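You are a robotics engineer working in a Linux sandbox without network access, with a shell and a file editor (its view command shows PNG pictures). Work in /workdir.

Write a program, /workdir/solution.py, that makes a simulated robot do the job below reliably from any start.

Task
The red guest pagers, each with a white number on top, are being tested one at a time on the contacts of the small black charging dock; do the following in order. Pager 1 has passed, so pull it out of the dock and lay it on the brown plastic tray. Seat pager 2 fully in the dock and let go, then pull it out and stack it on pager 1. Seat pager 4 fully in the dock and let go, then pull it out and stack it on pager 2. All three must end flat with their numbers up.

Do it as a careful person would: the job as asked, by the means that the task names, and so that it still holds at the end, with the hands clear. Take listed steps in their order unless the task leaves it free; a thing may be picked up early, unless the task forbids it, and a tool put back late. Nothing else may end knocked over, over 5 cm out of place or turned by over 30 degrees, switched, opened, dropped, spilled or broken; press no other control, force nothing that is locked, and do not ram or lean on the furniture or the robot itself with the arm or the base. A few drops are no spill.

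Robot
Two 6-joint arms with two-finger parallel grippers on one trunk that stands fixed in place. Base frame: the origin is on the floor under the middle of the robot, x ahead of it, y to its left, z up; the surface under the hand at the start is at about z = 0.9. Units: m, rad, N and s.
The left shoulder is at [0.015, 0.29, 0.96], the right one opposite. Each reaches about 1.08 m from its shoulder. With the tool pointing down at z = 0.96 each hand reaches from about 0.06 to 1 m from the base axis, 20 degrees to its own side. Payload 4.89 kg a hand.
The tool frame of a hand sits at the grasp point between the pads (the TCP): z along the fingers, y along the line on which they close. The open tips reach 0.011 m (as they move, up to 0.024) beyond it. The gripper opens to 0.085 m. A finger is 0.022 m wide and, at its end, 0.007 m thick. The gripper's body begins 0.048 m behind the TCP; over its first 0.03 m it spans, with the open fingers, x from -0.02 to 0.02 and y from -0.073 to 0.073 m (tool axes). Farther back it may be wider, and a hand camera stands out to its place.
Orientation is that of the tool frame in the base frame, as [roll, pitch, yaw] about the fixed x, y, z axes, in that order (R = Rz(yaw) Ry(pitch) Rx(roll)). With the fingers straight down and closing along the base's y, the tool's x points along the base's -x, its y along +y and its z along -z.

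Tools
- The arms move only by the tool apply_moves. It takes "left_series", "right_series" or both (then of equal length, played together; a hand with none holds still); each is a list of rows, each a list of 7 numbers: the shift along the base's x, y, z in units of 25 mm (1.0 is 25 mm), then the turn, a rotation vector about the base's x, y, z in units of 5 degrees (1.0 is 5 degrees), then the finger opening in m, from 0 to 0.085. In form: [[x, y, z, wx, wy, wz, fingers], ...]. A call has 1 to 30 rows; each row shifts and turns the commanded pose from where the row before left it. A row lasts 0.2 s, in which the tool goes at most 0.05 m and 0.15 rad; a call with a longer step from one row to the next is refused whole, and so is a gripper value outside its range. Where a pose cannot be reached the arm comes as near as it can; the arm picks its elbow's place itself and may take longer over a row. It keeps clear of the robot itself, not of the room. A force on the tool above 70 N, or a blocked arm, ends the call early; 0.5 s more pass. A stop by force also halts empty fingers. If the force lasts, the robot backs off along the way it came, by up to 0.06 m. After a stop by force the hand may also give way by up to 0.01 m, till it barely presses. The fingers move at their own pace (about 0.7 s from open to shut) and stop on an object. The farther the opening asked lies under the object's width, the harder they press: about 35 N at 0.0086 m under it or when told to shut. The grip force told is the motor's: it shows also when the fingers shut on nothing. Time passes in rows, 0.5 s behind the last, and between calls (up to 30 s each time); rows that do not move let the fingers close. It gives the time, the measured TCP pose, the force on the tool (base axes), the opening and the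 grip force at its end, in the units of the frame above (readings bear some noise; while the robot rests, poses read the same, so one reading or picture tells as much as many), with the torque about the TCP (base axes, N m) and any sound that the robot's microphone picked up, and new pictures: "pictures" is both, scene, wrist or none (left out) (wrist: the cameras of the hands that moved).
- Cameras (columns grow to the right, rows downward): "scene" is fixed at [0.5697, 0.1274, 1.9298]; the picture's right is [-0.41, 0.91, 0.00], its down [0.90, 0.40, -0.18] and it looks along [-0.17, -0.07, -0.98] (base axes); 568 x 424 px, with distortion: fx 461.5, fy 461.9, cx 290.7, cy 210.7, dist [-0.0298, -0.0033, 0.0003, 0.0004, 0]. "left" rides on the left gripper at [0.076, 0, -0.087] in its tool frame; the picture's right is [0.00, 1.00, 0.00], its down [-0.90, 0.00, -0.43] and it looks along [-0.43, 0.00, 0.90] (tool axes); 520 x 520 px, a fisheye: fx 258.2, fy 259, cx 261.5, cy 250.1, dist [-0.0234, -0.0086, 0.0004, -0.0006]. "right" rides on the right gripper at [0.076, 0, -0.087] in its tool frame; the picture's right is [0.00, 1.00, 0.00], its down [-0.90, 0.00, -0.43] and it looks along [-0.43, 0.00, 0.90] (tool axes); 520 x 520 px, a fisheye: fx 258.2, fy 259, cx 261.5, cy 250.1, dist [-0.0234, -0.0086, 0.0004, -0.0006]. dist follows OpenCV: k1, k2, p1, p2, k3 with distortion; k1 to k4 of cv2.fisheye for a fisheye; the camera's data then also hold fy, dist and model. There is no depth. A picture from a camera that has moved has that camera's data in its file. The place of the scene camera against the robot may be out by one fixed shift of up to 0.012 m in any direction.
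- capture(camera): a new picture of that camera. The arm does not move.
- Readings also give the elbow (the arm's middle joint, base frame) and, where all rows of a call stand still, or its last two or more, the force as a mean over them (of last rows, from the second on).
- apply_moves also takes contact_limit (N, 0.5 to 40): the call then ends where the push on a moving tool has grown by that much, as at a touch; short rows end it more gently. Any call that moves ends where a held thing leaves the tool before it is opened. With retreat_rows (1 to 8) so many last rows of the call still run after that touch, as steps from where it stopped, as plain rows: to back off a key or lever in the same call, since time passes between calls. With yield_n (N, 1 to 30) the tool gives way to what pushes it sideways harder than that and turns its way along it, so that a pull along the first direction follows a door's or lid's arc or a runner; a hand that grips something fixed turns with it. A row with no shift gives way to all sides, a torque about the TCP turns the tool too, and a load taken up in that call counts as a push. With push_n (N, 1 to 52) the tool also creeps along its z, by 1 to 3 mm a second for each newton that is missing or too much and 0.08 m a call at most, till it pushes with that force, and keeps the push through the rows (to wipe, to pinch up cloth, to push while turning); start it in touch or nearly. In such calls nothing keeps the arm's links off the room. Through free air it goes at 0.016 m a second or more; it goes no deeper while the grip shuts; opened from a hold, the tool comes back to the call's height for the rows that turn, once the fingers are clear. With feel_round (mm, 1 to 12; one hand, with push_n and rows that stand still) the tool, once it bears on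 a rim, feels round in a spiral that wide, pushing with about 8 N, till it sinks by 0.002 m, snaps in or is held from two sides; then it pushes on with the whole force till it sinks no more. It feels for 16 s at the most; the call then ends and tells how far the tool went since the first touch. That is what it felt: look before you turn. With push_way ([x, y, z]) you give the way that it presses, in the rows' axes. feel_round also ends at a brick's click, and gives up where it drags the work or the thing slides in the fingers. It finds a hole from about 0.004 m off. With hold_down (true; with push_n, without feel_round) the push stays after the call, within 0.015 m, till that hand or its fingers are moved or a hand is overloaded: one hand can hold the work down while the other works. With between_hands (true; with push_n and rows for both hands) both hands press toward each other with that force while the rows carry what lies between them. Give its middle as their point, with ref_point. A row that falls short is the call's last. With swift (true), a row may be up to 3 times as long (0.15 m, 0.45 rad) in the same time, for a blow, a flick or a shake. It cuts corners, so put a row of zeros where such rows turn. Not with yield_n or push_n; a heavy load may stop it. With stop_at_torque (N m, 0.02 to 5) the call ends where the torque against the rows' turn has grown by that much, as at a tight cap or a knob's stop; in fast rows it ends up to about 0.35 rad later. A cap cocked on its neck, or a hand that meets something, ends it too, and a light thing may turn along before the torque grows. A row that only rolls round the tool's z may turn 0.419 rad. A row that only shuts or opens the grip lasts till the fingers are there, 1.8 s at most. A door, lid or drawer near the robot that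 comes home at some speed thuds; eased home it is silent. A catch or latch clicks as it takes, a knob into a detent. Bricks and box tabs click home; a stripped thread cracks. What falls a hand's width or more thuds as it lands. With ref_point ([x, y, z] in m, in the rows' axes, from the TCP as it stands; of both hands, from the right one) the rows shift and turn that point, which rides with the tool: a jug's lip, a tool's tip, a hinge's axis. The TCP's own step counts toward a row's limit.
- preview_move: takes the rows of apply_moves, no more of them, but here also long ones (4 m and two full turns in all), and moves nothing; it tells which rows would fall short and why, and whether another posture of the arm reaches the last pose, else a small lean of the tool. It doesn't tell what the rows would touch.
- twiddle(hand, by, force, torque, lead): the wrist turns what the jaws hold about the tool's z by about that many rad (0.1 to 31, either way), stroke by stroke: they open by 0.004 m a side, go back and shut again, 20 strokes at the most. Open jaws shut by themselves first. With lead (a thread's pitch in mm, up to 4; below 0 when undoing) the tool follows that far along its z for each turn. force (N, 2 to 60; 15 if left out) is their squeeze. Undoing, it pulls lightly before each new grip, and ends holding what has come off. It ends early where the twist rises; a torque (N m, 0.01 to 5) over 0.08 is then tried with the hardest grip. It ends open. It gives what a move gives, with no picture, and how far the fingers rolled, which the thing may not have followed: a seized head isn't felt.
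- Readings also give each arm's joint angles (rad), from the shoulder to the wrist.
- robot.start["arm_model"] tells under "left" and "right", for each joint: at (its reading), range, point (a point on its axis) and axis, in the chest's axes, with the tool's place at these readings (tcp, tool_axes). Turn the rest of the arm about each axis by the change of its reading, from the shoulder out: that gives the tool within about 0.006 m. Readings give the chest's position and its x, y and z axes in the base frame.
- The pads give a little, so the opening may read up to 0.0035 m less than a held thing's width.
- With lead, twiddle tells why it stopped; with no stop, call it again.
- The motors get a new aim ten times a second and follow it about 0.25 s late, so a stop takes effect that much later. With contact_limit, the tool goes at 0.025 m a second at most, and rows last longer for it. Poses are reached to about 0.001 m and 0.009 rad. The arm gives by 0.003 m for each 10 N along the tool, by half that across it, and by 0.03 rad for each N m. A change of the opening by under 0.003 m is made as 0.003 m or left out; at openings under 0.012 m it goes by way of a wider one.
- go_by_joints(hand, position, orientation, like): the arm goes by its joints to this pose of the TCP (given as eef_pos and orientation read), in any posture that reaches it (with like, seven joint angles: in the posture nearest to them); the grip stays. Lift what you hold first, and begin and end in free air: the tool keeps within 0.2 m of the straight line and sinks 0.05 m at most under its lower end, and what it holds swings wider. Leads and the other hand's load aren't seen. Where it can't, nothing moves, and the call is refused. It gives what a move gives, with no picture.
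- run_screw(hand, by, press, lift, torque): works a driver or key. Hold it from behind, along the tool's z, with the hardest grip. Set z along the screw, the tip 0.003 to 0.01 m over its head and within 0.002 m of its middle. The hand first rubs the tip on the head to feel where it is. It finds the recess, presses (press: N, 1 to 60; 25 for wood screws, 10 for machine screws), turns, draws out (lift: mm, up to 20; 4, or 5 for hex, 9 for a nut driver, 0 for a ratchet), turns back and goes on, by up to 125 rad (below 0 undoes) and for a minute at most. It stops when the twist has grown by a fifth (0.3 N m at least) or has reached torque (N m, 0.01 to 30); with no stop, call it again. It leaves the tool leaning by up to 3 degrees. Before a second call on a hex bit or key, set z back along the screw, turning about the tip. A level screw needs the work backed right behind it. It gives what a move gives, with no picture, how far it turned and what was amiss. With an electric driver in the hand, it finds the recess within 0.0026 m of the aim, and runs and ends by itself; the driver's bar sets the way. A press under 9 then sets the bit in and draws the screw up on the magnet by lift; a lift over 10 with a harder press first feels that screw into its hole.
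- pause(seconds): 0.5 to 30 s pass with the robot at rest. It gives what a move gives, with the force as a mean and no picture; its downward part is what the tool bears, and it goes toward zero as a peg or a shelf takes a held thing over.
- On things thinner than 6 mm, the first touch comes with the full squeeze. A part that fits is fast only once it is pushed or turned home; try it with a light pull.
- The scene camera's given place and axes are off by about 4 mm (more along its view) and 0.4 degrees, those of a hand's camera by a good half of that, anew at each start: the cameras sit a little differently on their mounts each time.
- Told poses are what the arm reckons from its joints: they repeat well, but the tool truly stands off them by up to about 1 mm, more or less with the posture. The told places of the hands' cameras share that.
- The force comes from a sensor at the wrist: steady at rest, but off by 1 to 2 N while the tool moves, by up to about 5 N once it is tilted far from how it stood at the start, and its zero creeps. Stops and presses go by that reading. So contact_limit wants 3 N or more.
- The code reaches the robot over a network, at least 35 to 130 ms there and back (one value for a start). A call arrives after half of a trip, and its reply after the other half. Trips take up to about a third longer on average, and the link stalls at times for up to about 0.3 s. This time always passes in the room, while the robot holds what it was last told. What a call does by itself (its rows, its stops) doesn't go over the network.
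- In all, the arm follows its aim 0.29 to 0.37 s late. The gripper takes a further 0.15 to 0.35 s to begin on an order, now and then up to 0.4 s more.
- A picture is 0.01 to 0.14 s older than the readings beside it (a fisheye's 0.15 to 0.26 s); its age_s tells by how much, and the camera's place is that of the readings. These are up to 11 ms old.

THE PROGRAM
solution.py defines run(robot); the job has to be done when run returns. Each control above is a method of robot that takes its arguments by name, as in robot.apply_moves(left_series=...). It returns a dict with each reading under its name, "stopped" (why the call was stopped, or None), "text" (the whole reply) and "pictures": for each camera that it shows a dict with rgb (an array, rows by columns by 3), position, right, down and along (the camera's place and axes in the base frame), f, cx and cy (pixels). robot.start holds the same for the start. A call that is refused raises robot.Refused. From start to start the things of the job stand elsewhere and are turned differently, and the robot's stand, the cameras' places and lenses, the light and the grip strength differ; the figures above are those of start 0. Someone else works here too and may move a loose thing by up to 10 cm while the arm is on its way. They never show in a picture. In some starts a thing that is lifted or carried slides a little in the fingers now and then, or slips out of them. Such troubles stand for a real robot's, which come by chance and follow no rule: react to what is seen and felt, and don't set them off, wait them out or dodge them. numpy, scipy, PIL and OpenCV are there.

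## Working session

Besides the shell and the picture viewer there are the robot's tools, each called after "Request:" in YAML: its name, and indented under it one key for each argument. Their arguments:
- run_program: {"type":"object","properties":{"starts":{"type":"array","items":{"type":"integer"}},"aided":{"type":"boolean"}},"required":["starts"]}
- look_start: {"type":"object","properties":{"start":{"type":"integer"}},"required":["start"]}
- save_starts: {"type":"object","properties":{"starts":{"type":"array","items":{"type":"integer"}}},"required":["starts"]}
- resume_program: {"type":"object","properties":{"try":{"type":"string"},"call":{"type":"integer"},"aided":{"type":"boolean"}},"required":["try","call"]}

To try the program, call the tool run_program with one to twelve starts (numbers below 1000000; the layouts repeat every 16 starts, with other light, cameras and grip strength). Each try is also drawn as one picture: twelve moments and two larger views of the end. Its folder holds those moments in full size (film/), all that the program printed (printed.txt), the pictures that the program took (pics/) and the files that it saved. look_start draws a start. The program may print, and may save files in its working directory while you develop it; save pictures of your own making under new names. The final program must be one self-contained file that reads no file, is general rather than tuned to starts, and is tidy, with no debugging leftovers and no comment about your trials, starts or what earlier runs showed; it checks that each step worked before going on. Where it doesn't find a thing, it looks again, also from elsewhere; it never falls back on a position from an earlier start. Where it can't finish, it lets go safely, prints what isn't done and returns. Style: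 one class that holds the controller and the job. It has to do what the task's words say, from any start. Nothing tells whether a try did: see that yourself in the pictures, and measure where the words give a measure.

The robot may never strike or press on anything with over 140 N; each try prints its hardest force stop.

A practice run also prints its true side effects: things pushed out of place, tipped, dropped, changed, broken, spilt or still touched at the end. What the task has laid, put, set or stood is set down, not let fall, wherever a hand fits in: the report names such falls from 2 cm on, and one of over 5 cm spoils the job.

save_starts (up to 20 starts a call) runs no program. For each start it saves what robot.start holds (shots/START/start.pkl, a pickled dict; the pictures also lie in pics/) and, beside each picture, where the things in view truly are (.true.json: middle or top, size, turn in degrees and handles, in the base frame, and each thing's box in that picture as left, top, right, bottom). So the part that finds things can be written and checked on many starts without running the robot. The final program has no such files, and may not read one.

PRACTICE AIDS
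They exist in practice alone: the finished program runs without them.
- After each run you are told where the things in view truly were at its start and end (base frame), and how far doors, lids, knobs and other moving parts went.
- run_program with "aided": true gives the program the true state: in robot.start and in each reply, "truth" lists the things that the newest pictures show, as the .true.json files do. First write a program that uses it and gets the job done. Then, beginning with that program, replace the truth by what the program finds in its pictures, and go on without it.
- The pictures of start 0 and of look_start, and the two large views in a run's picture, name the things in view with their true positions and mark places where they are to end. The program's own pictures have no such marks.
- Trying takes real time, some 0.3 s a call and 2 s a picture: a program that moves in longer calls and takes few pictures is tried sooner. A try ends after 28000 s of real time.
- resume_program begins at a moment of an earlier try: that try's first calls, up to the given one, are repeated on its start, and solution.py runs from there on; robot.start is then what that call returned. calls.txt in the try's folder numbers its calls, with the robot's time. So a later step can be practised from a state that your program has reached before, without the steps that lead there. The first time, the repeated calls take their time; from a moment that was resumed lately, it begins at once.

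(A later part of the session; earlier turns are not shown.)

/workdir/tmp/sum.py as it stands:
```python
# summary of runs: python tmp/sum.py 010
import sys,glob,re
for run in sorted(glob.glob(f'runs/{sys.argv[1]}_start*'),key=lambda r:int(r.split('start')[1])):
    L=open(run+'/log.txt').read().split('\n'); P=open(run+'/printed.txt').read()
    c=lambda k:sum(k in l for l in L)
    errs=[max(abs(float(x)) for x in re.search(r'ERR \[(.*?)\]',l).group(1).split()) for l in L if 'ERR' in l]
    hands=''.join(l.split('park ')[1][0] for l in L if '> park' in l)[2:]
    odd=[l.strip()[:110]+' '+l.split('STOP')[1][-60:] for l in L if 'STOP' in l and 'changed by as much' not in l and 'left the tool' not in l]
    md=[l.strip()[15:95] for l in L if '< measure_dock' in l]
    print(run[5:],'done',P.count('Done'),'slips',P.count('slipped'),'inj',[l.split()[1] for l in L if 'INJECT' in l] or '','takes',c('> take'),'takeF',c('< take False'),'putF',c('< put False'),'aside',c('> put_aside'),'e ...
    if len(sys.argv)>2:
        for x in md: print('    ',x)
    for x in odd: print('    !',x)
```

Request:
run_program:
  starts: [7,10,11,12,13,14]
  aided: true

```text
start 7: the program ran to its end; ended at 420 s after 244 calls; force stops 0; side effects: none; picture: runs/011_start7/film.png
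truly, at the start (base frame, m): guest pager middle [0.768, -0.04, 0.921], turned 90.0 degrees; order tray top [0.422, 0.217, 0.903], turned -59.0 degrees; guest pager middle [0.484, -0.072, 0.912], turned -80.0 degrees; pager dock top [0.768, -0.04, 0.91], turned -90.0 degrees; guest pager middle [0.585, -0.133, 0.912], turned -11.0 degrees; reader four key middle [0.554, -0.303, 0.936], slid to -0.0 (shut 0.0, open 0.004); reader one key middle [0.58, -0.303, 0.936], slid to -0.0 (shut 0.0, open 0.004); reader seven key middle [0.528, -0.303, 0.936], slid to -0.0 (shut 0.0, open 0.004); reader five key middle [0.554, -0.33, 0.936], slid to -0.0 (shut 0.0, open 0.004); reader two key middle [0.58, -0.33, 0.936], slid to -0.0 (shut 0.0, open 0.004); reader eight key middle [0.528, -0.33, 0.936], slid to -0.0 (shut 0.0, open 0.004); reader clear key middle [0.502, -0.303, 0.936], slid to -0.0 (shut 0.0, open 0.004); reader six key middle [0.554, -0.357, 0.936], slid to -0.0 (shut 0.0, open 0.004); reader three key middle [0.58, -0.357, 0.936], slid to -0.0 (shut 0.0, open 0.004); reader zero key middle [0.502, -0.33, 0.936], slid to -0.0 (shut 0.0, open 0.004); reader nine key middle [0.528, -0.357, 0.936], slid to -0.0 (shut 0.0, open 0.004)
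truly, at the end (base frame, m): guest pager middle [0.425, 0.225, 0.916], turned 32.0 degrees; order tray top [0.422, 0.217, 0.903], turned -59.0 degrees; guest pager middle [0.424, 0.226, 0.94], turned -148.0 degrees; pager dock top [0.768, -0.04, 0.91], turned -90.0 degrees; guest pager middle [0.424, 0.228, 0.964], turned -58.0 degrees; bain marie heat dial middle [0.514, 0.53, 0.95], turned to 270.0 degrees (shut 270.0, open 0.0); paper napkin middle [0.398, 0.548, 0.9], its own corners [[0.498, 0.5, 0.9], [0.498, 0.5, 0.901], [0.298, 0.5, 0.9], [0.298, 0.5, 0.9]], 51% lying open; juice key middle [0.612, -0.588, 1.024], slid to -0.0 (shut 0.0, open 0.004); soda key middle [0.612, -0.63, 1.024], slid to -0.0 (shut 0.0, open 0.004); pan lid middle [0.687, 0.567, 1.13], turned -90.0 degrees; clear key middle [0.612, -0.672, 1.024], slid to -0.0 (shut 0.0, open 0.004); cash key middle [0.612, -0.714, 1.024], slid to -0.0 (shut 0.0, open 0.004)
truly, parts that move: reader four key slides from 0 (shut) to 4 (open) mm: -0 at the start, -0 to -0 on the way, -0 at the end; reader one key slides from 0 (shut) to 4 (open) mm: -0 at the start, -0 to -0 on the way, -0 at the end; reader seven key slides from 0 (shut) to 4 (open) mm: -0 at the start, -0 to -0 on the way, -0 at the end; reader five key slides from 0 (shut) to 4 (open) mm: -0 at the start, -0 to -0 on the way, -0 at the end; reader two key slides from 0 (shut) to 4 (open) mm: -0 at the start, -0 to -0 on the way, -0 at the end; reader eight key slides from 0 (shut) to 4 (open) mm: -0 at the start, -0 to -0 on the way, -0 at the end; reader clear key slides from 0 (shut) to 4 (open) mm: -0 at the start, -0 to -0 on the way, -0 at the end; reader six key slides from 0 (shut) to 4 (open) mm: -0 at the start, -0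 to -0 on the way, -0 at the end
Done: lay pager 1 on the tray.
Done: seat pager 2 in the dock.
Pager 2 slipped out of the fingers.
Pager 2 slipped out of the fingers.
Done: stack pager 2 on pager 1.
Pager 4 slipped out of the fingers.
Pager 4 slipped out of the fingers.
Done: seat pager 4 in the dock.
Pager 4 slipped out of the fingers.
Pager 4 slipped out of the fingers.
Pager 4 slipped out of the fingers.
Done: stack pager 4 on pager 2.
time 419.5 calls 244 pics 80

start 10: the program ran to its end; ended at 188 s after 119 calls; force stops 0; side effects: none; picture: runs/011_start10/film.png
truly, at the start (base frame, m): guest pager middle [0.768, -0.09, 0.921], turned 90.0 degrees; order tray top [0.442, 0.259, 0.903], turned -161.0 degrees; guest pager middle [0.462, -0.043, 0.912], turned -63.0 degrees; pager dock top [0.768, -0.09, 0.91], turned -90.0 degrees; guest pager middle [0.582, -0.25, 0.912], turned -146.0 degrees; reader clear key middle [0.502, -0.353, 0.936], slid to -0.0 (shut 0.0, open 0.004); reader seven key middle [0.528, -0.353, 0.936], slid to -0.0 (shut 0.0, open 0.004); reader four key middle [0.554, -0.353, 0.936], slid to -0.0 (shut 0.0, open 0.004); reader one key middle [0.58, -0.353, 0.936], slid to -0.0 (shut 0.0, open 0.004); reader zero key middle [0.502, -0.38, 0.936], slid to -0.0 (shut 0.0, open 0.004); reader eight key middle [0.528, -0.38, 0.936], slid to -0.0 (shut 0.0, open 0.004); reader five key middle [0.554, -0.38, 0.936], slid to -0.0 (shut 0.0, open 0.004); reader two key middle [0.58, -0.38, 0.936], slid to -0.0 (shut 0.0, open 0.004); teaspoon middle [0.398, -0.27, 0.907], turned 90.0 degrees; reader ok key middle [0.502, -0.407, 0.936], slid to -0.0 (shut 0.0, open 0.004); reader nine key middle [0.528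, -0.407, 0.936], slid to -0.0 (shut 0.0, open 0.004)
truly, at the end (base frame, m): guest pager middle [0.45, 0.256, 0.916], turned 18.0 degrees; order tray top [0.442, 0.259, 0.903], turned -161.0 degrees; guest pager middle [0.449, 0.255, 0.94], turned -72.0 degrees; pager dock top [0.768, -0.09, 0.91], turned -90.0 degrees; guest pager middle [0.449, 0.254, 0.964], turned -162.0 degrees; paper napkin middle [0.398, 0.498, 0.9], its own corners [[0.498, 0.45, 0.9], [0.498, 0.45, 0.901], [0.298, 0.45, 0.9], [0.298, 0.45, 0.9]], 51% lying open; bain marie heat dial middle [0.514, 0.48, 0.95], turned to 270.0 degrees (shut 270.0, open 0.0); juice key middle [0.612, -0.638, 1.024], slid to -0.0 (shut 0.0, open 0.004); pan lid middle [0.687, 0.517, 1.13], turned -90.0 degrees; soda key middle [0.612, -0.68, 1.024], slid to -0.0 (shut 0.0, open 0.004); reader ok key middle [0.502, -0.407, 0.936], slid to -0.0 (shut 0.0, open 0.004)
truly, parts that move: reader clear key slides from 0 (shut) to 4 (open) mm: -0 at the start, -0 to -0 on the way, -0 at the end; reader seven key slides from 0 (shut) to 4 (open) mm: -0 at the start, -0 to -0 on the way, -0 at the end; reader four key slides from 0 (shut) to 4 (open) mm: -0 at the start, -0 to -0 on the way, -0 at the end; reader one key slides from 0 (shut) to 4 (open) mm: -0 at the start, -0 to -0 on the way, -0 at the end; reader zero key slides from 0 (shut) to 4 (open) mm: -0 at the start, -0 to -0 on the way, -0 at the end; reader eight key slides from 0 (shut) to 4 (open) mm: -0 at the start, -0 to -0 on the way, -0 at the end; reader five key slides from 0 (shut) to 4 (open) mm: -0 at the start, -0 to -0 on the way, -0 at the end; reader two key slides from 0 (shut) to 4 (open) mm: -0 at the start, -0 to -0 on the way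, -0 at the end
Pager 1 slipped out of the fingers.
Done: lay pager 1 on the tray.
Done: seat pager 2 in the dock.
Done: stack pager 2 on pager 1.
Done: seat pager 4 in the dock.
Done: stack pager 4 on pager 2.
time 187.8 calls 119 pics 38

start 11: the program ran to its end; ended at 510 s after 255 calls; force stops 0; side effects: none; picture: runs/011_start11/film.png
truly, at the start (base frame, m): guest pager middle [0.818, -0.04, 0.921], turned 90.0 degrees; order tray top [0.467, 0.266, 0.903], turned 2.0 degrees; guest pager middle [0.502, 0.003, 0.912], turned -123.0 degrees; pager dock top [0.818, -0.04, 0.91], turned -90.0 degrees; guest pager middle [0.619, -0.098, 0.912], turned -165.0 degrees; order tray middle [0.467, 0.266, 0.907], turned 2.0 degrees; bain marie heat dial middle [0.564, 0.53, 0.95], turned to 270.0 degrees (shut 270.0, open 0.0); checker switch middle [0.811, 0.24, 1.025], turned to -26.0 degrees (shut -26.0, open 26.0); reader clear key middle [0.552, -0.303, 0.936], slid to -0.0 (shut 0.0, open 0.004); reader seven key middle [0.578, -0.303, 0.936], slid to -0.0 (shut 0.0, open 0.004); pan lid middle [0.737, 0.567, 1.13], turned -90.0 degrees; teaspoon middle [0.448, -0.22, 0.907], turned 90.0 degrees; reader four key middle [0.604, -0.303, 0.936], slid to -0.0 (shut 0.0, open 0.004); food pan middle [0.737, 0.567, 1.063], turned -90.0 degrees; reader one key middle [0.63, -0.303, 0.936], slid to -0.0 (shut 0.0, open 0.004); reader zero key middle [0.552, -0.33, 0.936], slid to -0.0 (shut 0.0, open 0.004)
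truly, at the end (base frame, m): guest pager middle [0.469, 0.259, 0.916], turned 92.0 degrees; order tray top [0.467, 0.266, 0.903], turned 2.0 degrees; guest pager middle [0.468, 0.259, 0.94], turned -88.0 degrees; pager dock top [0.818, -0.04, 0.91], turned -90.0 degrees; guest pager middle [0.619, -0.029, 0.936], turned 180.0 degrees; paper napkin middle [0.448, 0.548, 0.9], its own corners [[0.548, 0.5, 0.9], [0.548, 0.5, 0.901], [0.348, 0.5, 0.9], [0.348, 0.5, 0.9]], 51% lying open; bain marie heat dial middle [0.564, 0.53, 0.95], turned to 270.0 degrees (shut 270.0, open 0.0)
truly, parts that move: bain marie heat dial turns from 270 (shut) to 0 (open) degrees: 270 at the start, 270 to 270 on the way, 270 at the end; checker switch turns from -26 (shut) to 26 (open) degrees: -26 at the start, -26 to -26 on the way, -26 at the end; reader clear key slides from 0 (shut) to 4 (open) mm: -0 at the start, -0 to -0 on the way, -0 at the end; reader seven key slides from 0 (shut) to 4 (open) mm: -0 at the start, -0 to -0 on the way, -0 at the end; reader four key slides from 0 (shut) to 4 (open) mm: -0 at the start, -0 to -0 on the way, -0 at the end; reader one key slides from 0 (shut) to 4 (open) mm: -0 at the start, -0 to -0 on the way, -0 at the end; reader zero key slides from 0 (shut) to 4 (open) mm: -0 at the start, -0 to -0 on the way, -0 at the end; reader eight key slides from 0 (shut) to 4 (open) mm: -0 at the start, -0 to -0 on the way, -0 at the end
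Done: lay pager 1 on the tray.
Done: seat pager 2 in the dock.
Pager 2 slipped out of the fingers.
Pager 2 slipped out of the fingers.
Done: stack pager 2 on pager 1.
Done: seat pager 4 in the dock.
Pager 4 slipped out of the fingers.
Stopped, because pager 4 is nowhere to be seen. Not done: stack pager 4 on pager 2.
time 509.7 calls 255 pics 92

start 12: the program ran to its end; ended at 224 s after 148 calls; force stops 0; side effects: none; picture: runs/011_start12/film.png
truly, at the start (base frame, m): guest pager middle [0.818, -0.04, 0.921], turned 90.0 degrees; order tray top [0.479, 0.203, 0.903], turned -118.0 degrees; guest pager middle [0.457, -0.026, 0.912], turned -88.0 degrees; pager dock top [0.818, -0.04, 0.91], turned -90.0 degrees; guest pager middle [0.636, -0.093, 0.912], turned -137.0 degrees; order tray middle [0.479, 0.203, 0.907], turned -118.0 degrees; reader clear key middle [0.552, -0.303, 0.936], slid to -0.0 (shut 0.0, open 0.004); reader seven key middle [0.578, -0.303, 0.936], slid to -0.0 (shut 0.0, open 0.004); reader zero key middle [0.552, -0.33, 0.936], slid to -0.0 (shut 0.0, open 0.004); reader four key middle [0.604, -0.303, 0.936], slid to -0.0 (shut 0.0, open 0.004); reader eight key middle [0.578, -0.33, 0.936], slid to -0.0 (shut 0.0, open 0.004); reader one key middle [0.63, -0.303, 0.936], slid to -0.0 (shut 0.0, open 0.004); reader five key middle [0.604, -0.33, 0.936], slid to -0.0 (shut 0.0, open 0.004); reader ok key middle [0.552, -0.357, 0.936], slid to -0.0 (shut 0.0, open 0.004); reader nine key middle [0.578, -0.357, 0.936], slid to -0.0 (shut 0.0, open 0.004); teaspoon middle [0.448, -0.22, 0.907], turned 90.0 degrees
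truly, at the end (base frame, m): guest pager middle [0.481, 0.21, 0.916], turned 64.0 degrees; order tray top [0.479, 0.203, 0.903], turned -118.0 degrees; guest pager middle [0.48, 0.211, 0.94], turned -116.0 degrees; pager dock top [0.818, -0.04, 0.91], turned -90.0 degrees; guest pager middle [0.479, 0.21, 0.964], turned 154.0 degrees; paper napkin middle [0.448, 0.548, 0.9], its own corners [[0.548, 0.5, 0.9], [0.548, 0.5, 0.901], [0.348, 0.5, 0.9], [0.348, 0.5, 0.9]], 51% lying open; bain marie heat dial middle [0.564, 0.53, 0.95], turned to 270.0 degrees (shut 270.0, open 0.0)
truly, parts that move: reader clear key slides from 0 (shut) to 4 (open) mm: -0 at the start, -0 to -0 on the way, -0 at the end; reader seven key slides from 0 (shut) to 4 (open) mm: -0 at the start, -0 to -0 on the way, -0 at the end; reader zero key slides from 0 (shut) to 4 (open) mm: -0 at the start, -0 to -0 on the way, -0 at the end; reader four key slides from 0 (shut) to 4 (open) mm: -0 at the start, -0 to -0 on the way, -0 at the end; reader eight key slides from 0 (shut) to 4 (open) mm: -0 at the start, -0 to -0 on the way, -0 at the end; reader one key slides from 0 (shut) to 4 (open) mm: -0 at the start, -0 to -0 on the way, -0 at the end; reader five key slides from 0 (shut) to 4 (open) mm: -0 at the start, -0 to -0 on the way, -0 at the end; reader ok key slides from 0 (shut) to 4 (open) mm: -0 at the start, -0 to -0 on the way, -0 at the end
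Pager 1 slipped out of the fingers.
Done: lay pager 1 on the tray.
Done: seat pager 2 in the dock.
Done: stack pager 2 on pager 1.
Pager 4 slipped out of the fingers.
Pager 4 slipped out of the fingers.
Done: seat pager 4 in the dock.
Done: stack pager 4 on pager 2.
time 224.0 calls 148 pics 48

start 13: the program ran to its end; ended at 351 s after 216 calls; force stops 0; side effects: none; picture: runs/011_start13/film.png
truly, at the start (base frame, m): guest pager middle [0.818, -0.04, 0.921], turned 90.0 degrees; order tray top [0.487, 0.305, 0.903], turned -90.0 degrees; guest pager middle [0.414, -0.001, 0.912], turned 162.0 degrees; pager dock top [0.818, -0.04, 0.91], turned -90.0 degrees; guest pager middle [0.604, -0.081, 0.912], turned -47.0 degrees; reader clear key middle [0.552, -0.303, 0.936], slid to -0.0 (shut 0.0, open 0.004); reader seven key middle [0.578, -0.303, 0.936], slid to -0.0 (shut 0.0, open 0.004); reader four key middle [0.604, -0.303, 0.936], slid to -0.0 (shut 0.0, open 0.004); teaspoon middle [0.448, -0.22, 0.907], turned 90.0 degrees; reader zero key middle [0.552, -0.33, 0.936], slid to -0.0 (shut 0.0, open 0.004); reader one key middle [0.63, -0.303, 0.936], slid to -0.0 (shut 0.0, open 0.004); reader eight key middle [0.578, -0.33, 0.936], slid to -0.0 (shut 0.0, open 0.004); reader five key middle [0.604, -0.33, 0.936], slid to -0.0 (shut 0.0, open 0.004); reader two key middle [0.63, -0.33, 0.936], slid to -0.0 (shut 0.0, open 0.004); reader ok key middle [0.552, -0.357, 0.936], slid to -0.0 (shut 0.0, open 0.004); reader nine key middle [0.578, -0.357, 0.936], slid to -0.0 (shut 0.0, open 0.004)
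truly, at the end (base frame, m): guest pager middle [0.49, 0.298, 0.916], turned 92.0 degrees; order tray top [0.487, 0.305, 0.903], turned -91.0 degrees; guest pager middle [0.492, 0.298, 0.94], turned 91.0 degrees; pager dock top [0.818, -0.04, 0.91], turned -90.0 degrees; guest pager middle [0.491, 0.298, 0.964], turned -89.0 degrees; paper napkin middle [0.448, 0.548, 0.9], its own corners [[0.548, 0.5, 0.9], [0.548, 0.5, 0.901], [0.348, 0.5, 0.9], [0.348, 0.5, 0.9]], 51% lying open; bain marie heat dial middle [0.564, 0.53, 0.95], turned to 270.0 degrees (shut 270.0, open 0.0)
truly, parts that move: reader clear key slides from 0 (shut) to 4 (open) mm: -0 at the start, -0 to -0 on the way, -0 at the end; reader seven key slides from 0 (shut) to 4 (open) mm: -0 at the start, -0 to -0 on the way, -0 at the end; reader four key slides from 0 (shut) to 4 (open) mm: -0 at the start, -0 to -0 on the way, -0 at the end; reader zero key slides from 0 (shut) to 4 (open) mm: -0 at the start, -0 to -0 on the way, -0 at the end; reader one key slides from 0 (shut) to 4 (open) mm: -0 at the start, -0 to -0 on the way, -0 at the end; reader eight key slides from 0 (shut) to 4 (open) mm: -0 at the start, -0 to -0 on the way, -0 at the end; reader five key slides from 0 (shut) to 4 (open) mm: -0 at the start, -0 to -0 on the way, -0 at the end; reader two key slides from 0 (shut) to 4 (open) mm: -0 at the start, -0 to -0 on the way, -0 at the end
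Done: lay pager 1 on the tray.
Done: seat pager 2 in the dock.
Pager 2 slipped out of the fingers.
Done: stack pager 2 on pager 1.
Pager 4 slipped out of the fingers.
Pager 4 slipped out of the fingers.
Pager 4 slipped out of the fingers.
Done: seat pager 4 in the dock.
Pager 4 slipped out of the fingers.
Pager 4 slipped out of the fingers.
Pager 4 slipped out of the fingers.
Done: stack pager 4 on pager 2.
time 351.0 calls 216 pics 68

start 14: the program ran to its end; ended at 315 s after 189 calls; force stops 0; side effects: none; picture: runs/011_start14/film.png
truly, at the start (base frame, m): guest pager middle [0.768, -0.04, 0.921], turned 90.0 degrees; order tray top [0.433, 0.203, 0.903], turned -65.0 degrees; guest pager middle [0.465, -0.043, 0.912], turned -50.0 degrees; pager dock top [0.768, -0.04, 0.91], turned -90.0 degrees; guest pager middle [0.519, -0.207, 0.912], turned -95.0 degrees; reader clear key middle [0.502, -0.303, 0.936], slid to -0.0 (shut 0.0, open 0.004); reader seven key middle [0.528, -0.303, 0.936], slid to -0.0 (shut 0.0, open 0.004); reader four key middle [0.554, -0.303, 0.936], slid to -0.0 (shut 0.0, open 0.004); reader one key middle [0.58, -0.303, 0.936], slid to -0.0 (shut 0.0, open 0.004); reader zero key middle [0.502, -0.33, 0.936], slid to -0.0 (shut 0.0, open 0.004); reader eight key middle [0.528, -0.33, 0.936], slid to -0.0 (shut 0.0, open 0.004); reader five key middle [0.554, -0.33, 0.936], slid to -0.0 (shut 0.0, open 0.004); reader two key middle [0.58, -0.33, 0.936], slid to -0.0 (shut 0.0, open 0.004); reader ok key middle [0.502, -0.357, 0.936], slid to -0.0 (shut 0.0, open 0.004); reader nine key middle [0.528, -0.357, 0.936], slid to -0.0 (shut 0.0, open 0.004); reader six key middle [0.554, -0.357,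 0.936], slid to -0.0 (shut 0.0, open 0.004)
truly, at the end (base frame, m): guest pager middle [0.429, 0.206, 0.916], turned 26.0 degrees; order tray top [0.433, 0.203, 0.903], turned -65.0 degrees; guest pager middle [0.429, 0.206, 0.94], turned -64.0 degrees; pager dock top [0.768, -0.04, 0.91], turned -90.0 degrees; guest pager middle [0.43, 0.207, 0.964], turned 116.0 degrees; bain marie heat dial middle [0.514, 0.53, 0.95], turned to 270.0 degrees (shut 270.0, open 0.0); paper napkin middle [0.398, 0.548, 0.9], its own corners [[0.498, 0.5, 0.9], [0.498, 0.5, 0.901], [0.298, 0.5, 0.9], [0.298, 0.5, 0.9]], 51% lying open; juice key middle [0.612, -0.588, 1.024], slid to -0.0 (shut 0.0, open 0.004); soda key middle [0.612, -0.63, 1.024], slid to -0.0 (shut 0.0, open 0.004); pan lid middle [0.687, 0.567, 1.13], turned -90.0 degrees; clear key middle [0.612, -0.672, 1.024], slid to -0.0 (shut 0.0, open 0.004); cash key middle [0.612, -0.714, 1.024], slid to -0.0 (shut 0.0, open 0.004)
truly, parts that move: reader clear key slides from 0 (shut) to 4 (open) mm: -0 at the start, -0 to -0 on the way, -0 at the end; reader seven key slides from 0 (shut) to 4 (open) mm: -0 at the start, -0 to -0 on the way, -0 at the end; reader four key slides from 0 (shut) to 4 (open) mm: -0 at the start, -0 to -0 on the way, -0 at the end; reader one key slides from 0 (shut) to 4 (open) mm: -0 at the start, -0 to -0 on the way, -0 at the end; reader zero key slides from 0 (shut) to 4 (open) mm: -0 at the start, -0 to -0 on the way, -0 at the end; reader eight key slides from 0 (shut) to 4 (open) mm: -0 at the start, -0 to -0 on the way, -0 at the end; reader five key slides from 0 (shut) to 4 (open) mm: -0 at the start, -0 to -0 on the way, -0 at the end; reader two key slides from 0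 (shut) to 4 (open) mm: -0 at the start, -0 to -0 on the way, -0 at the end
Pager 1 slipped out of the fingers.
Done: lay pager 1 on the tray.
Done: seat pager 2 in the dock.
Done: stack pager 2 on pager 1.
Done: seat pager 4 in the dock.
Pager 4 slipped out of the fingers.
Pager 4 slipped out of the fingers.
Done: stack pager 4 on pager 2.
time 314.7 calls 189 pics 62
```

```bash
cd /workdir; python tmp/sum.py 011 v
```

```text
011_start7 done 5 slips 7 inj ['pager1', 'dock', 'trayrim', 'trayrim', 'pager2'] takes 16 takeF 5 putF 3 aside 1 exF 1 cgF 0 seatF 0 travF 6 parks r maxerr 10.6 time 419.5 calls 244 pics 80
     P(0.7680 -0.0396 0.9125 y0.0 t0.0) mount [-1.   2.1 -4.1] lamp True level 0.9000
011_start10 done 5 slips 1 inj ['dock'] takes 6 takeF 0 putF 0 aside 0 exF 0 cgF 0 seatF 0 travF 1 parks r maxerr 3.7 time 187.8 calls 119 pics 38
     P(0.7676 -0.0893 0.9125 y0.1 t0.0) mount [-3.6  0.1 -1. ] lamp True level 0.9000
011_start11 done 4 slips 3 inj ['pager1', 'pager1', 'pager2'] takes 10 takeF 2 putF 2 aside 1 exF 5 cgF 0 seatF 0 travF 5 parks rlrlrrl maxerr 7.4 time 509.7 calls 255 pics 92
     P(0.8181 -0.0402 0.9125 y-0.3 t0.0) mount [ 0.4 -0.2 -2.3] lamp True level 0.900
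     P(0.8182 -0.0399 0.9125 y-0.2 t0.0) mount [ 0.1  1.7 -0.3] lamp True level 0.900
011_start12 done 5 slips 3 inj ['dock', 'dock', 'dock'] takes 9 takeF 1 putF 2 aside 0 exF 0 cgF 0 seatF 0 travF 3 parks r maxerr 1.3 time 224.0 calls 148 pics 48
     P(0.8172 -0.0401 0.9125 y-0.0 t0.0) mount [-2.3 -0.1 -3.3] lamp True level 0.900
011_start13 done 5 slips 7 inj ['trayrim', 'dock', 'dock', 'pager1', 'trayrim'] takes 14 takeF 3 putF 3 aside 1 exF 0 cgF 0 seatF 0 travF 5 parks r maxerr 3.9 time 351.0 calls 216 pics 68
     P(0.8187 -0.0393 0.9125 y0.3 t0.0) mount [ 0.6 -0.8  2. ] lamp True level 0.9000
011_start14 done 5 slips 3 inj ['trayrim', 'trayrim', 'pager2'] takes 10 takeF 0 putF 1 aside 2 exF 1 cgF 0 seatF 0 travF 3 parks r maxerr 5.9 time 314.7 calls 189 pics 62
     P(0.7677 -0.0402 0.9125 y-0.1 t0.0) mount [ 1.6  0.1 -0.7] lamp True level 0.900
```

```bash
cd /workdir && wc -l job.py && sed -n 1,420p job.py
```

```text
1339 job.py
"""Tests guest pagers in their charging dock and stacks them on the tray.

Poses are 4 x 4 matrices in the base frame. A pager's z axis leaves through its number.
"""
from itertools import product
from types import SimpleNamespace

import cv2
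import numpy as np
from scipy.ndimage import distance_transform_edt, maximum_filter, maximum_filter1d
from scipy.spatial.transform import Rotation

HANDS = ("left", "right")
SIDE = {"left": 1, "right": -1}
PASSED, TO_TEST = 1, (2, 4)

WIDE, THICK = 0.072, 0.024
DOCK_WIDE, DOCK_HIGH, DOCK_FLOOR = 0.100, 0.025, 0.009
SEATED = DOCK_FLOOR + (THICK - DOCK_HIGH) / 2
DOCK_LAMPS = np.array([[-0.0525, 0.015, -0.0005], [-0.0525, -0.015, -0.0005]])
TRAY_OUTER, TRAY_INNER = np.array([0.28, 0.17]), np.array([0.25, 0.14])
TRAY_HIGH, TRAY_FLOOR = 0.014, 0.004

OPEN, SHUT = 0.085, 0.062
TIP_OPEN, TIP_SHUT, FINGER = 0.011, 0.016, 0.011
CAMERA = np.array([0.076, 0.0, -0.087])
SHALLOW, DEEP = 0.0065, 0.015
HOVER, CLEAR = 0.032, 0.012
FITTED, READ = 0.6, 1.15

CELL = 0.005
GRID = np.moveaxis(np.mgrid[0.2:1.0:CELL, -0.6:0.7:CELL], 0, -1)
LAYERS = np.arange(0.01, 0.15, 0.01)

# Outlines of the printed numbers in mm, with the stroke on the left of each line.
DIGITS = {
    1: [[(-2.3, 15.5), (-9.7, 10.8), (-9.7, 5.9), (-2.3, 10.3), (-2.3, -11), (-10, -11),
         (-10, -15.7), (11.2, -15.7), (11.2, -11), (4.1, -11), (4.1, 15.5)]],
    2: [[(-5.8, 14.8), (-9.4, 11.6), (-10.8, 7.1), (-4.8, 6.8), (-3.1, 9.9), (-0.1, 10.9),
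         (3.1, 9.3), (3.7, 5.9), (1.9, 2.8), (-4.8, -3.2), (-9.2, -8), (-11.2, -11.4),
         (-11.2, -15.6), (10.6, -15.6), (10.6, -10.6), (-3.9, -10.6), (-2.3, -8.2), (5.4, -1.8),
         (8.8, 2.2), (10.1, 5.6), (10.1, 8.8), (7.6, 13.6), (3.3, 15.6), (-1.1, 15.9)]],
    4: [[(0.9, 15.7), (-12.1, -4.5), (-12.1, -9.3), (2.3, -9.3), (2.3, -15.6), (8.3, -15.6),
         (8.3, -9.3), (12.4, -9.3), (12.4, -4.4), (8.3, -4.4), (8.3, 15.7)],
        [(2.3, 9.3), (2.3, -4.3), (-6.6, -4.3)]],
    5: [[(-9.2, 15.6), (-10.6, -1.8), (-4.6, -1.8), (-2.5, -0.2), (1.2, -0.4), (3.9, -2.9),
         (4.4, -5.9), (3.4, -9), (0, -10.8), (-3.2, -9.8), (-5, -7), (-11.2, -7.5), (-8.3, -13.6),
         (-4.5, -15.6), (1.9, -16), (7.6, -13.5), (10.3, -9.8), (11.1, -5), (10, 0), (5.8, 4.4),
         (1.5, 5.2), (-4.3, 3.6), (-3.8, 10.6), (9.3, 10.6), (9.3, 15.6)]],
}


def shift(x=0.0, y=0.0, z=0.0):
    pose = np.eye(4)
    pose[:3, 3] = x, y, z
    return pose


def turn(x=0.0, y=0.0, z=0.0):
    pose = np.eye(4)
    pose[:3, :3] = Rotation.from_rotvec([x, y, z]).as_matrix()
    return pose


def flat(x, y, z, yaw=0.0):
    return shift(x, y, z) @ turn(z=yaw)


def pointing_down(x, y, z, yaw=0.0):
    return flat(x, y, z, yaw) @ turn(y=np.pi)


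def place(pose, points):
    return np.asarray(points) @ pose[:3, :3].T + pose[:3, 3]


def yaw_of(pose):
    return np.arctan2(pose[1, 0] - pose[0, 1], pose[0, 0] + pose[1, 1])


def tilt_of(pose):
    return np.arccos(np.clip(pose[2, 2], -1, 1))


def apart(a, b):
    return np.linalg.norm(a[:3, 3] - b[:3, 3])


def beside(a, b):
    return np.linalg.norm(a[:2, 3] - b[:2, 3])


def angle_between(a, b):
    return np.arccos(np.clip((np.sum(a[:3, :3] * b[:3, :3]) - 1) / 2, -1, 1))


def same_shape(pose):
    """The eight poses in which a pager fills the same space."""
    return [pose @ flip @ quarter for flip in (np.eye(4), turn(x=np.pi)) for quarter in QUARTERS]


def turned_like(pose, model):
    return min(same_shape(pose), key=lambda turned: angle_between(turned, model))


def swing_and_yaw(tool):
    """Splits a tool's orientation into its lean from straight down and its yaw."""
    upright = tool @ turn(y=np.pi)
    yaw = yaw_of(upright)
    return np.r_[Rotation.from_matrix((upright @ turn(z=-yaw))[:3, :3]).as_rotvec()[:2], yaw]


def rounded_box(wide, high, corner, upper, lower):
    """Points on a square box with rounded corners and rounded upper and lower edges."""
    points = []
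    for (sign, edge), rise in product(((1, upper), (-1, lower)), np.linspace(0, np.pi / 2, 6)):
        radius = corner - edge + edge * np.cos(rise)
        z = sign * (high / 2 - edge + edge * np.sin(rise))
        arc = [(wide / 2 - corner + radius * np.cos(a), wide / 2 - corner + radius * np.sin(a), z)
               for a in np.linspace(0, np.pi / 2, 7)]
        points += [place(quarter, arc) for quarter in QUARTERS]
    return np.vstack(points)


def stroke_edges(outlines):
    """Points along a number's outline on the pager's top, and the ways out of the stroke."""
    points, normals = [], []
    for outline in outlines:
        corners = np.array(outline) / 1000
        for a, b in zip(corners, np.roll(corners, -1, 0)):
            length = np.linalg.norm(b - a)
            count = max(1, int(length / 0.0015) - 1)
            for k in range(count):
                points.append([*(a + (b - a) * (k + 1) / (count + 1)), THICK / 2])
                normals.append([(b - a)[1] / length, (a - b)[0] / length, 0])
    return np.array(points), np.array(normals)


def hand_points():
    """Points that bound the gripper and its camera, in the tool frame."""
    sections = [(FINGER, OPEN / 2, TIP_OPEN), (FINGER, OPEN / 2 + 0.007, TIP_OPEN),
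                (FINGER, WIDE / 2 + 0.004, TIP_SHUT), (0.013, 0.06, -0.02), (0.02, 0.073, -0.048),
                (0.02, 0.073, -0.078), (0.045, 0.03, -0.07), (0.05, 0.05, -0.14)]
    points = [(i * x, j * y, z) for x, y, z in sections for i in (-1, 0, 1) for j in (-1, 1)]
    points += [(x, y, -0.07) for x in (-0.075, 0.1) for y in (-0.02, 0.02)]
    return np.array(points)


QUARTERS = [turn(z=k * np.pi / 2) for k in range(4)]
PAGER_SHAPE = rounded_box(WIDE, THICK, 0.010, 0.0098, 0.0098)
DOCK_SHAPE = rounded_box(DOCK_WIDE, DOCK_HIGH, 0.012, 0.002, 0.004)
PAGER_POINTS = np.array(list(product(*[np.linspace(-WIDE / 2, WIDE / 2, 5)] * 2,
                                     (-THICK / 2, THICK / 2))))
HAND_POINTS = hand_points()
STROKES = {number: stroke_edges(outlines) for number, outlines in DIGITS.items()}
ANY_WAY, LEVEL, ON_PLANE = [0, 1, 2, 3, 4, 5], [0, 1, 2, 5], [0, 1, 5]


class PagerJob:
    """The controller of both arms and the job itself."""

    def __init__(self, robot):
        self.robot = robot
        self.reading = robot.start
        self.arms = {hand: self.arm_geometry(hand) for hand in HANDS}
        self.aim = {hand: self.tool(hand) for hand in HANDS}
        self.fingers = {hand: OPEN for hand in HANDS}
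        self.hand = None
        self.held = None
        self.grasp = None
        self.level = 0.9
        self.gain = {}
        self.mount_error = {hand: np.zeros(3) for hand in HANDS}
        self.views_of_voxel = np.zeros((len(LAYERS), *GRID[::2, ::2].shape[:2]))
        self.views_through_voxel = np.zeros_like(self.views_of_voxel)
        self.dock = None
        self.dock_by_hand = {}
        self.lamp_works = False
        self.tray = None
        self.counter = None
        self.pagers = {}
        self.patches = []
        self.read_close = set()
        self.set_down = set()
        self.missed = []

    # ---- Cameras

    def make_view(self, camera, picture):
        rgb = np.asarray(picture["rgb"], np.float32)
        if camera not in self.gain:
            pixels = rgb.reshape(-1, 3)
            pixels = pixels[(pixels.min(1) > 70) & (pixels.max(1) < 245)]
            self.gain[camera] = 1 / np.median(pixels / pixels.mean(1, keepdims=True), 0)
        burnt = np.clip((rgb.min(2, keepdims=True) - 200) / 50, 0, 1)
        rgb = (rgb * (self.gain[camera] * (1 - burnt) + burnt)).astype(np.float32)
        axes = np.array([picture["right"], picture["down"], picture["along"]], float).T
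        axes = Rotation.from_matrix(axes).as_matrix()
        eye, tool = np.array(picture["position"], float), None
        if camera in HANDS:
            tool = self.tool(camera)
            eye += tool[:3, :3] @ self.mount_error[camera]
        return SimpleNamespace(
            camera=camera, rgb=rgb, red=rgb @ np.float32([1, -2, 1]), axes=axes, eye=eye, tool=tool,
            focal=np.array([picture["f"], picture["fy"]]), dist=np.array(picture["dist"], float),
            centre=np.array([picture["cx"], picture["cy"]]), fisheye=picture["model"] == "fisheye",
            holding=self.held is not None and camera == self.hand)

    def look(self, camera=None):
        camera = camera or self.hand
        view = self.make_view(camera, self.robot.capture(camera=camera)["pictures"][camera])
        if camera in HANDS:
            self.carve(view)
        return view

    @staticmethod
    def project(view, points):
        x, y, z = np.moveaxis((points - view.eye) @ view.axes, -1, 0)
        k = view.dist
        if view.fisheye:
            radius = np.hypot(x, y) + 1e-12
            angle = np.minimum(np.arctan2(radius, z), 1.5)
            scale = angle * np.polyval([k[3], k[2], k[1], k[0], 1], angle ** 2) / radius
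            u, v = x * scale, y * scale
        else:
            x, y = x / z, y / z
            square = x * x + y * y
            scale = np.polyval([k[4], k[1], k[0], 1], square)
            u = x * scale + 2 * k[2] * x * y + k[3] * (square + 2 * x * x)
            v = y * scale + 2 * k[3] * x * y + k[2] * (square + 2 * y * y)
        return np.stack([u, v], -1) * view.focal + view.centre

    @staticmethod
    def sample(image, pixels):
        pixels = np.asarray(pixels, np.float32)
        rows = pixels.reshape(-1, pixels.shape[-2], 2)
        values = cv2.remap(image, rows[..., 0], rows[..., 1], cv2.INTER_LINEAR)
        return values.reshape(pixels.shape[:-1] + image.shape[2:])

    def visible(self, view, points):
        """Which points lie in the picture and are not behind the camera's own hand."""
        pixels = self.project(view, points)
        size = np.array(view.rgb.shape[1::-1])
        inside = np.all((pixels > 2) & (pixels < size - 3), -1)
        if view.tool is None:
            return inside
        inside &= np.linalg.norm(pixels - (size - 1) / 2, axis=-1) < 0.47 * size[0]
        x, y, z = np.moveaxis((points - view.eye) @ view.tool[:3, :3], -1, 0)
        if view.holding:
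            return inside & (x > -0.3 * z)
        return inside & ((x > -0.6 * z) | ((np.abs(y) < 0.4 * z) & (x > -1.25 * z)))

    def from_above(self, view, grid, z):
        """The picture laid onto a level plane, and where that plane is visible."""
        points = np.dstack([grid, np.full(grid.shape[:2], z)])
        return self.sample(view.rgb, self.project(view, points)), self.visible(view, points)

    # ---- Fitting shapes to pictures

    def outline(self, view, shape, pose, count=120):
        """Points of a convex shape on its outline in the picture, and the ways out of it."""
        rays = place(pose, shape) - view.eye
        ahead = (pose[:3, 3] - view.eye) / np.linalg.norm(pose[:3, 3] - view.eye)
        across = np.cross(view.axes[:, 1], ahead)
        across /= np.linalg.norm(across)
        image = rays @ np.array([across, np.cross(ahead, across)]).T / (rays @ ahead)[:, None]
        hull = cv2.convexHull(np.float32(1000 * image), returnPoints=False)[:, 0]
        hull = np.r_[hull, hull[0]]
        run = np.r_[0, np.cumsum(np.linalg.norm(np.diff(image[hull], axis=0), axis=1))]
        steps = (np.arange(count) + 0.5) / count * run[-1]
        points = place(pose, np.array([np.interp(steps, run, c) for c in shape[hull].T]).T)
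        pixels = self.project(view, points)
        normals = (np.roll(pixels, -1, 0) - np.roll(pixels, 1, 0))[:, ::-1] * [1, -1]
        normals /= np.linalg.norm(normals, axis=1, keepdims=True) + 1e-9
        return points, pixels, normals * np.sign(np.sum(normals * (pixels - pixels.mean(0))))

    def stroke_outline(self, view, number, pose):
        points, ways = STROKES[number]
        pixels = self.project(view, place(pose, points))
        along = self.project(view, place(pose, points + 1e-4 * np.cross([0, 0, 1], ways))) - pixels
        normals = along[:, ::-1] * [-1, 1] / (np.linalg.norm(along, axis=1, keepdims=True) + 1e-12)
        return place(pose, points), pixels, normals

    def profiles(self, image, pixels, normals, offsets):
        line = pixels[:, None] + offsets[None, :, None] * normals[:, None]
        beside = normals[:, None, ::-1] * [1, -1]
        values = sum(self.sample(image, line + k * beside) for k in (-1, 0, 1)) / 3
        return cv2.GaussianBlur(values, (7, 1), 1.0)

    @staticmethod
    def peak_offset(slope, index, offsets):
        index = np.clip(index, 1, slope.shape[1] - 2)
        a, b, c = (slope[np.arange(len(index)), index + k] for k in (-1, 0, 1))
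        return offsets[index] + np.clip(0.25 * (a - c) / np.minimum(a - 2 * b + c, -1e-6), -.5, .5)

    def falling_edges(self, image, pixels, normals, reach):
        """How far out along each normal the image falls most steeply."""
        offsets = np.arange(-reach - 1.5, reach + 1.6, 0.5)
        values = self.profiles(image, pixels, normals, offsets)
        slope = values[:, :-4] - values[:, 4:]
        return self.peak_offset(slope, slope.argmax(1), offsets[2:-2]), slope.max(1) > 12

    def outer_edges(self, view, pixels, normals, reach):
        """The outermost change of colour around red; a glossy rim mirrors what is beside it."""
        offsets = np.arange(-reach - 7, reach + 2.1, 0.5)
        values = self.profiles(view.rgb, pixels, normals, offsets)
        red = values @ np.float32([1, -2, 1])
        slope = np.linalg.norm(values[:, :-2] - values[:, 2:], axis=2)
        near = np.abs(offsets[1:-1]) <= reach
        peaks = (slope >= np.roll(slope, 1, 1)) & (slope > np.roll(slope, -1, 1)) & near
        peaks &= slope > np.maximum(6, 0.45 * (slope * near).max(1, keepdims=True))
        last = slope.shape[1] - 1 - peaks[:, ::-1].argmax(1)
        red_inside = red[:, offsets <= 0].max(1) > np.maximum(red[:, -1] + 15, 35)
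        return self.peak_offset(slope, last, offsets[1:-1]), peaks.any(1) & red_inside

    def cover(self, view, poses):
        """A mask of the picture that is 1 on the pagers at these poses."""
        mask = np.zeros(view.red.shape, np.float32)
        for pose in poses:
            if (pose[:3, 3] - view.eye) @ view.axes[:, 2] > 0.04:
                pixels = self.outline(view, PAGER_SHAPE, pose, 40)[1]
                cv2.fillPoly(mask, [np.int32(np.round(pixels))], 1)
        return mask

    @staticmethod
    def faces(view, pose):
        to_eye = view.eye - place(pose, [0, 0, THICK / 2])
        return to_eye @ pose[:3, 2] > 0.3 * np.linalg.norm(to_eye)

    def fit(self, views, pose, free, reaches, number=None, others=(), dock=False):
        """Draws a pager or the dock onto its edges; gives the pose and the share that is met."""
        masks = [self.cover(view, others) for view in views]
        share = 0.0
        for reach in reaches:
            rows, gaps, spans, rim, judged = [], [], [], [], 0
            for view, mask in zip(views, masks):
                span = np.clip(reach * view.focal[0] / np.linalg.norm(pose[:3, 3] - view.eye), 2, 45)
                points, pixels, normals = self.outline(view, DOCK_SHAPE if dock else PAGER_SHAPE, pose)
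                if dock or span > 4.5:
                    image = -view.rgb[..., 1] if dock else view.red
                    gap, found = self.falling_edges(image, pixels, normals, span)
                else:
                    gap, found = self.outer_edges(view, pixels, normals, span)
                shown = self.sample(mask, pixels + 2 * normals) < 0.5
                if dock:
                    shown &= points[:, 2] > pose[2, 3]
                if not view.holding or apart(pose, view.tool) > 0.05:
                    shown &= self.visible(view, points)
                judged += max(shown.sum(), 0.45 * len(shown))
                parts = [(points, pixels, normals, gap, found & shown, True)]
                if number and self.faces(view, pose):
                    points, pixels, normals = self.stroke_outline(view, number, pose)
                    gap, found = self.falling_edges(-view.red, pixels, normals, min(span, 6))
                    parts.append((points, pixels, normals, gap, found, False))
                for points, pixels, normals, gap, used, is_rim in parts:
                    arms = points - pose[:3, 3]
                    nudged = points + 1e-5 * np.array([e + 0 * arms for e in np.eye(3)]
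                                                      + [np.cross(e, arms) for e in np.eye(3)])
                    slopes = np.sum((self.project(view, nudged) - pixels) * normals, -1) / 1e-5
                    rows.append(slopes[free].T[used])
                    gaps.append(gap[used])
                    spans.append(np.full(used.sum(), span))
                    rim.append(np.full(used.sum(), is_rim))
            rows, gaps, spans, rim = (np.concatenate(a) for a in (rows, gaps, spans, rim))
            if len(gaps) < 25:
                return pose, 0.0
            damping = np.diag(np.array([1e4] * 3 + [30 + 3e4 * reach] * 3)[free])
            step = np.zeros(6)
            for narrowing in (1, 2, 3, 5, 5):
                weights = 1 / (1 + ((gaps - rows @ step[free]) * narrowing / spans) ** 2)
                step[free] = np.linalg.solve(rows.T * weights @ rows + damping, rows.T * weights @ gaps)
            share = np.sum(rim & (np.abs(gaps - rows @ step[free]) < 1.2)) / judged
            pose = shift(*pose[:3, 3] + step[:3]) @ turn(*step[3:]) @ shift(*-pose[:3, 3]) @ pose
            if min(np.linalg.norm(pose[:3, 3] - view.eye) for view in views) < 0.07:
                return pose, 0.0
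        return pose, share

    def stroke_match(self, view, number, pose):
        """From -1 to 1: how much of a number's outline has white inside and red outside."""
        if not self.faces(view, pose):
            return 0.0
        points, ways = STROKES[number]
        outside, inside = (self.sample(view.red, self.project(view, place(pose, points + k * ways)))
                           for k in (0.0018, -0.0018))
        return np.mean(np.clip((outside - inside) / (0.3 * np.maximum(outside, inside) + 12), -1, 1))

    def read_number(self, views, pose):
        """The number on a pager, or None; the pose turned to suit it; and how well it matches."""
        turned = same_shape(pose)
        matches = sorted((max(self.stroke_match(view, number, t) for view in views), number, k)
                         for number in DIGITS for k, t in enumerate(turned))
        match, number, k = matches[-1]
        rival = max(m for m, other, _ in matches if other != number)
        if match > 0.55 and match > rival + 0.15:
            return number, turned[k], match
        return None, pose, 0.0

    # ---- Finding things

    def red_patches(self, view, others=()):
        """Rough level poses of the red patches that the given pagers don't explain."""
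        grid = cv2.resize(GRID, None, fx=2, fy=2)
        z = self.level + 0.7 * THICK
        rgb, shown = self.from_above(view, grid, z)
        pixels = self.project(view, np.dstack([grid, np.full(shown.shape, z)]))
        explained = self.sample(cv2.dilate(self.cover(view, others), np.ones((5, 5))), pixels) > 0.5
        red = rgb @ np.float32([1, -2, 1])
        mask = np.uint8(shown & ~explained & (red > 30) & (red > 0.3 * rgb[..., 0]))
        mask = cv2.morphologyEx(mask, cv2.MORPH_CLOSE, np.ones((3, 3)))
        patches = []
        for contour in cv2.findContours(mask, cv2.RETR_EXTERNAL, cv2.CHAIN_APPROX_NONE)[0]:
            points = np.float32(grid[contour[:, 0, 1], contour[:, 0, 0]])
            (x, y), size, degrees = cv2.minAreaRect(points)
            if 0.05 < max(size) < 0.2 and min(size) > 0.018:
                patches.append(flat(x, y, self.level + THICK / 2, np.radians(degrees)))
        return patches

    def dark_surround(self, view, pose):
        """The share of a pager's surround that is black, as the dock's rim is."""
        spokes = list(product((-0.024, -0.008, 0.008, 0.024), (0.041, 0.044, 0.047, 0.05, 0.053), (0.004,)))
```

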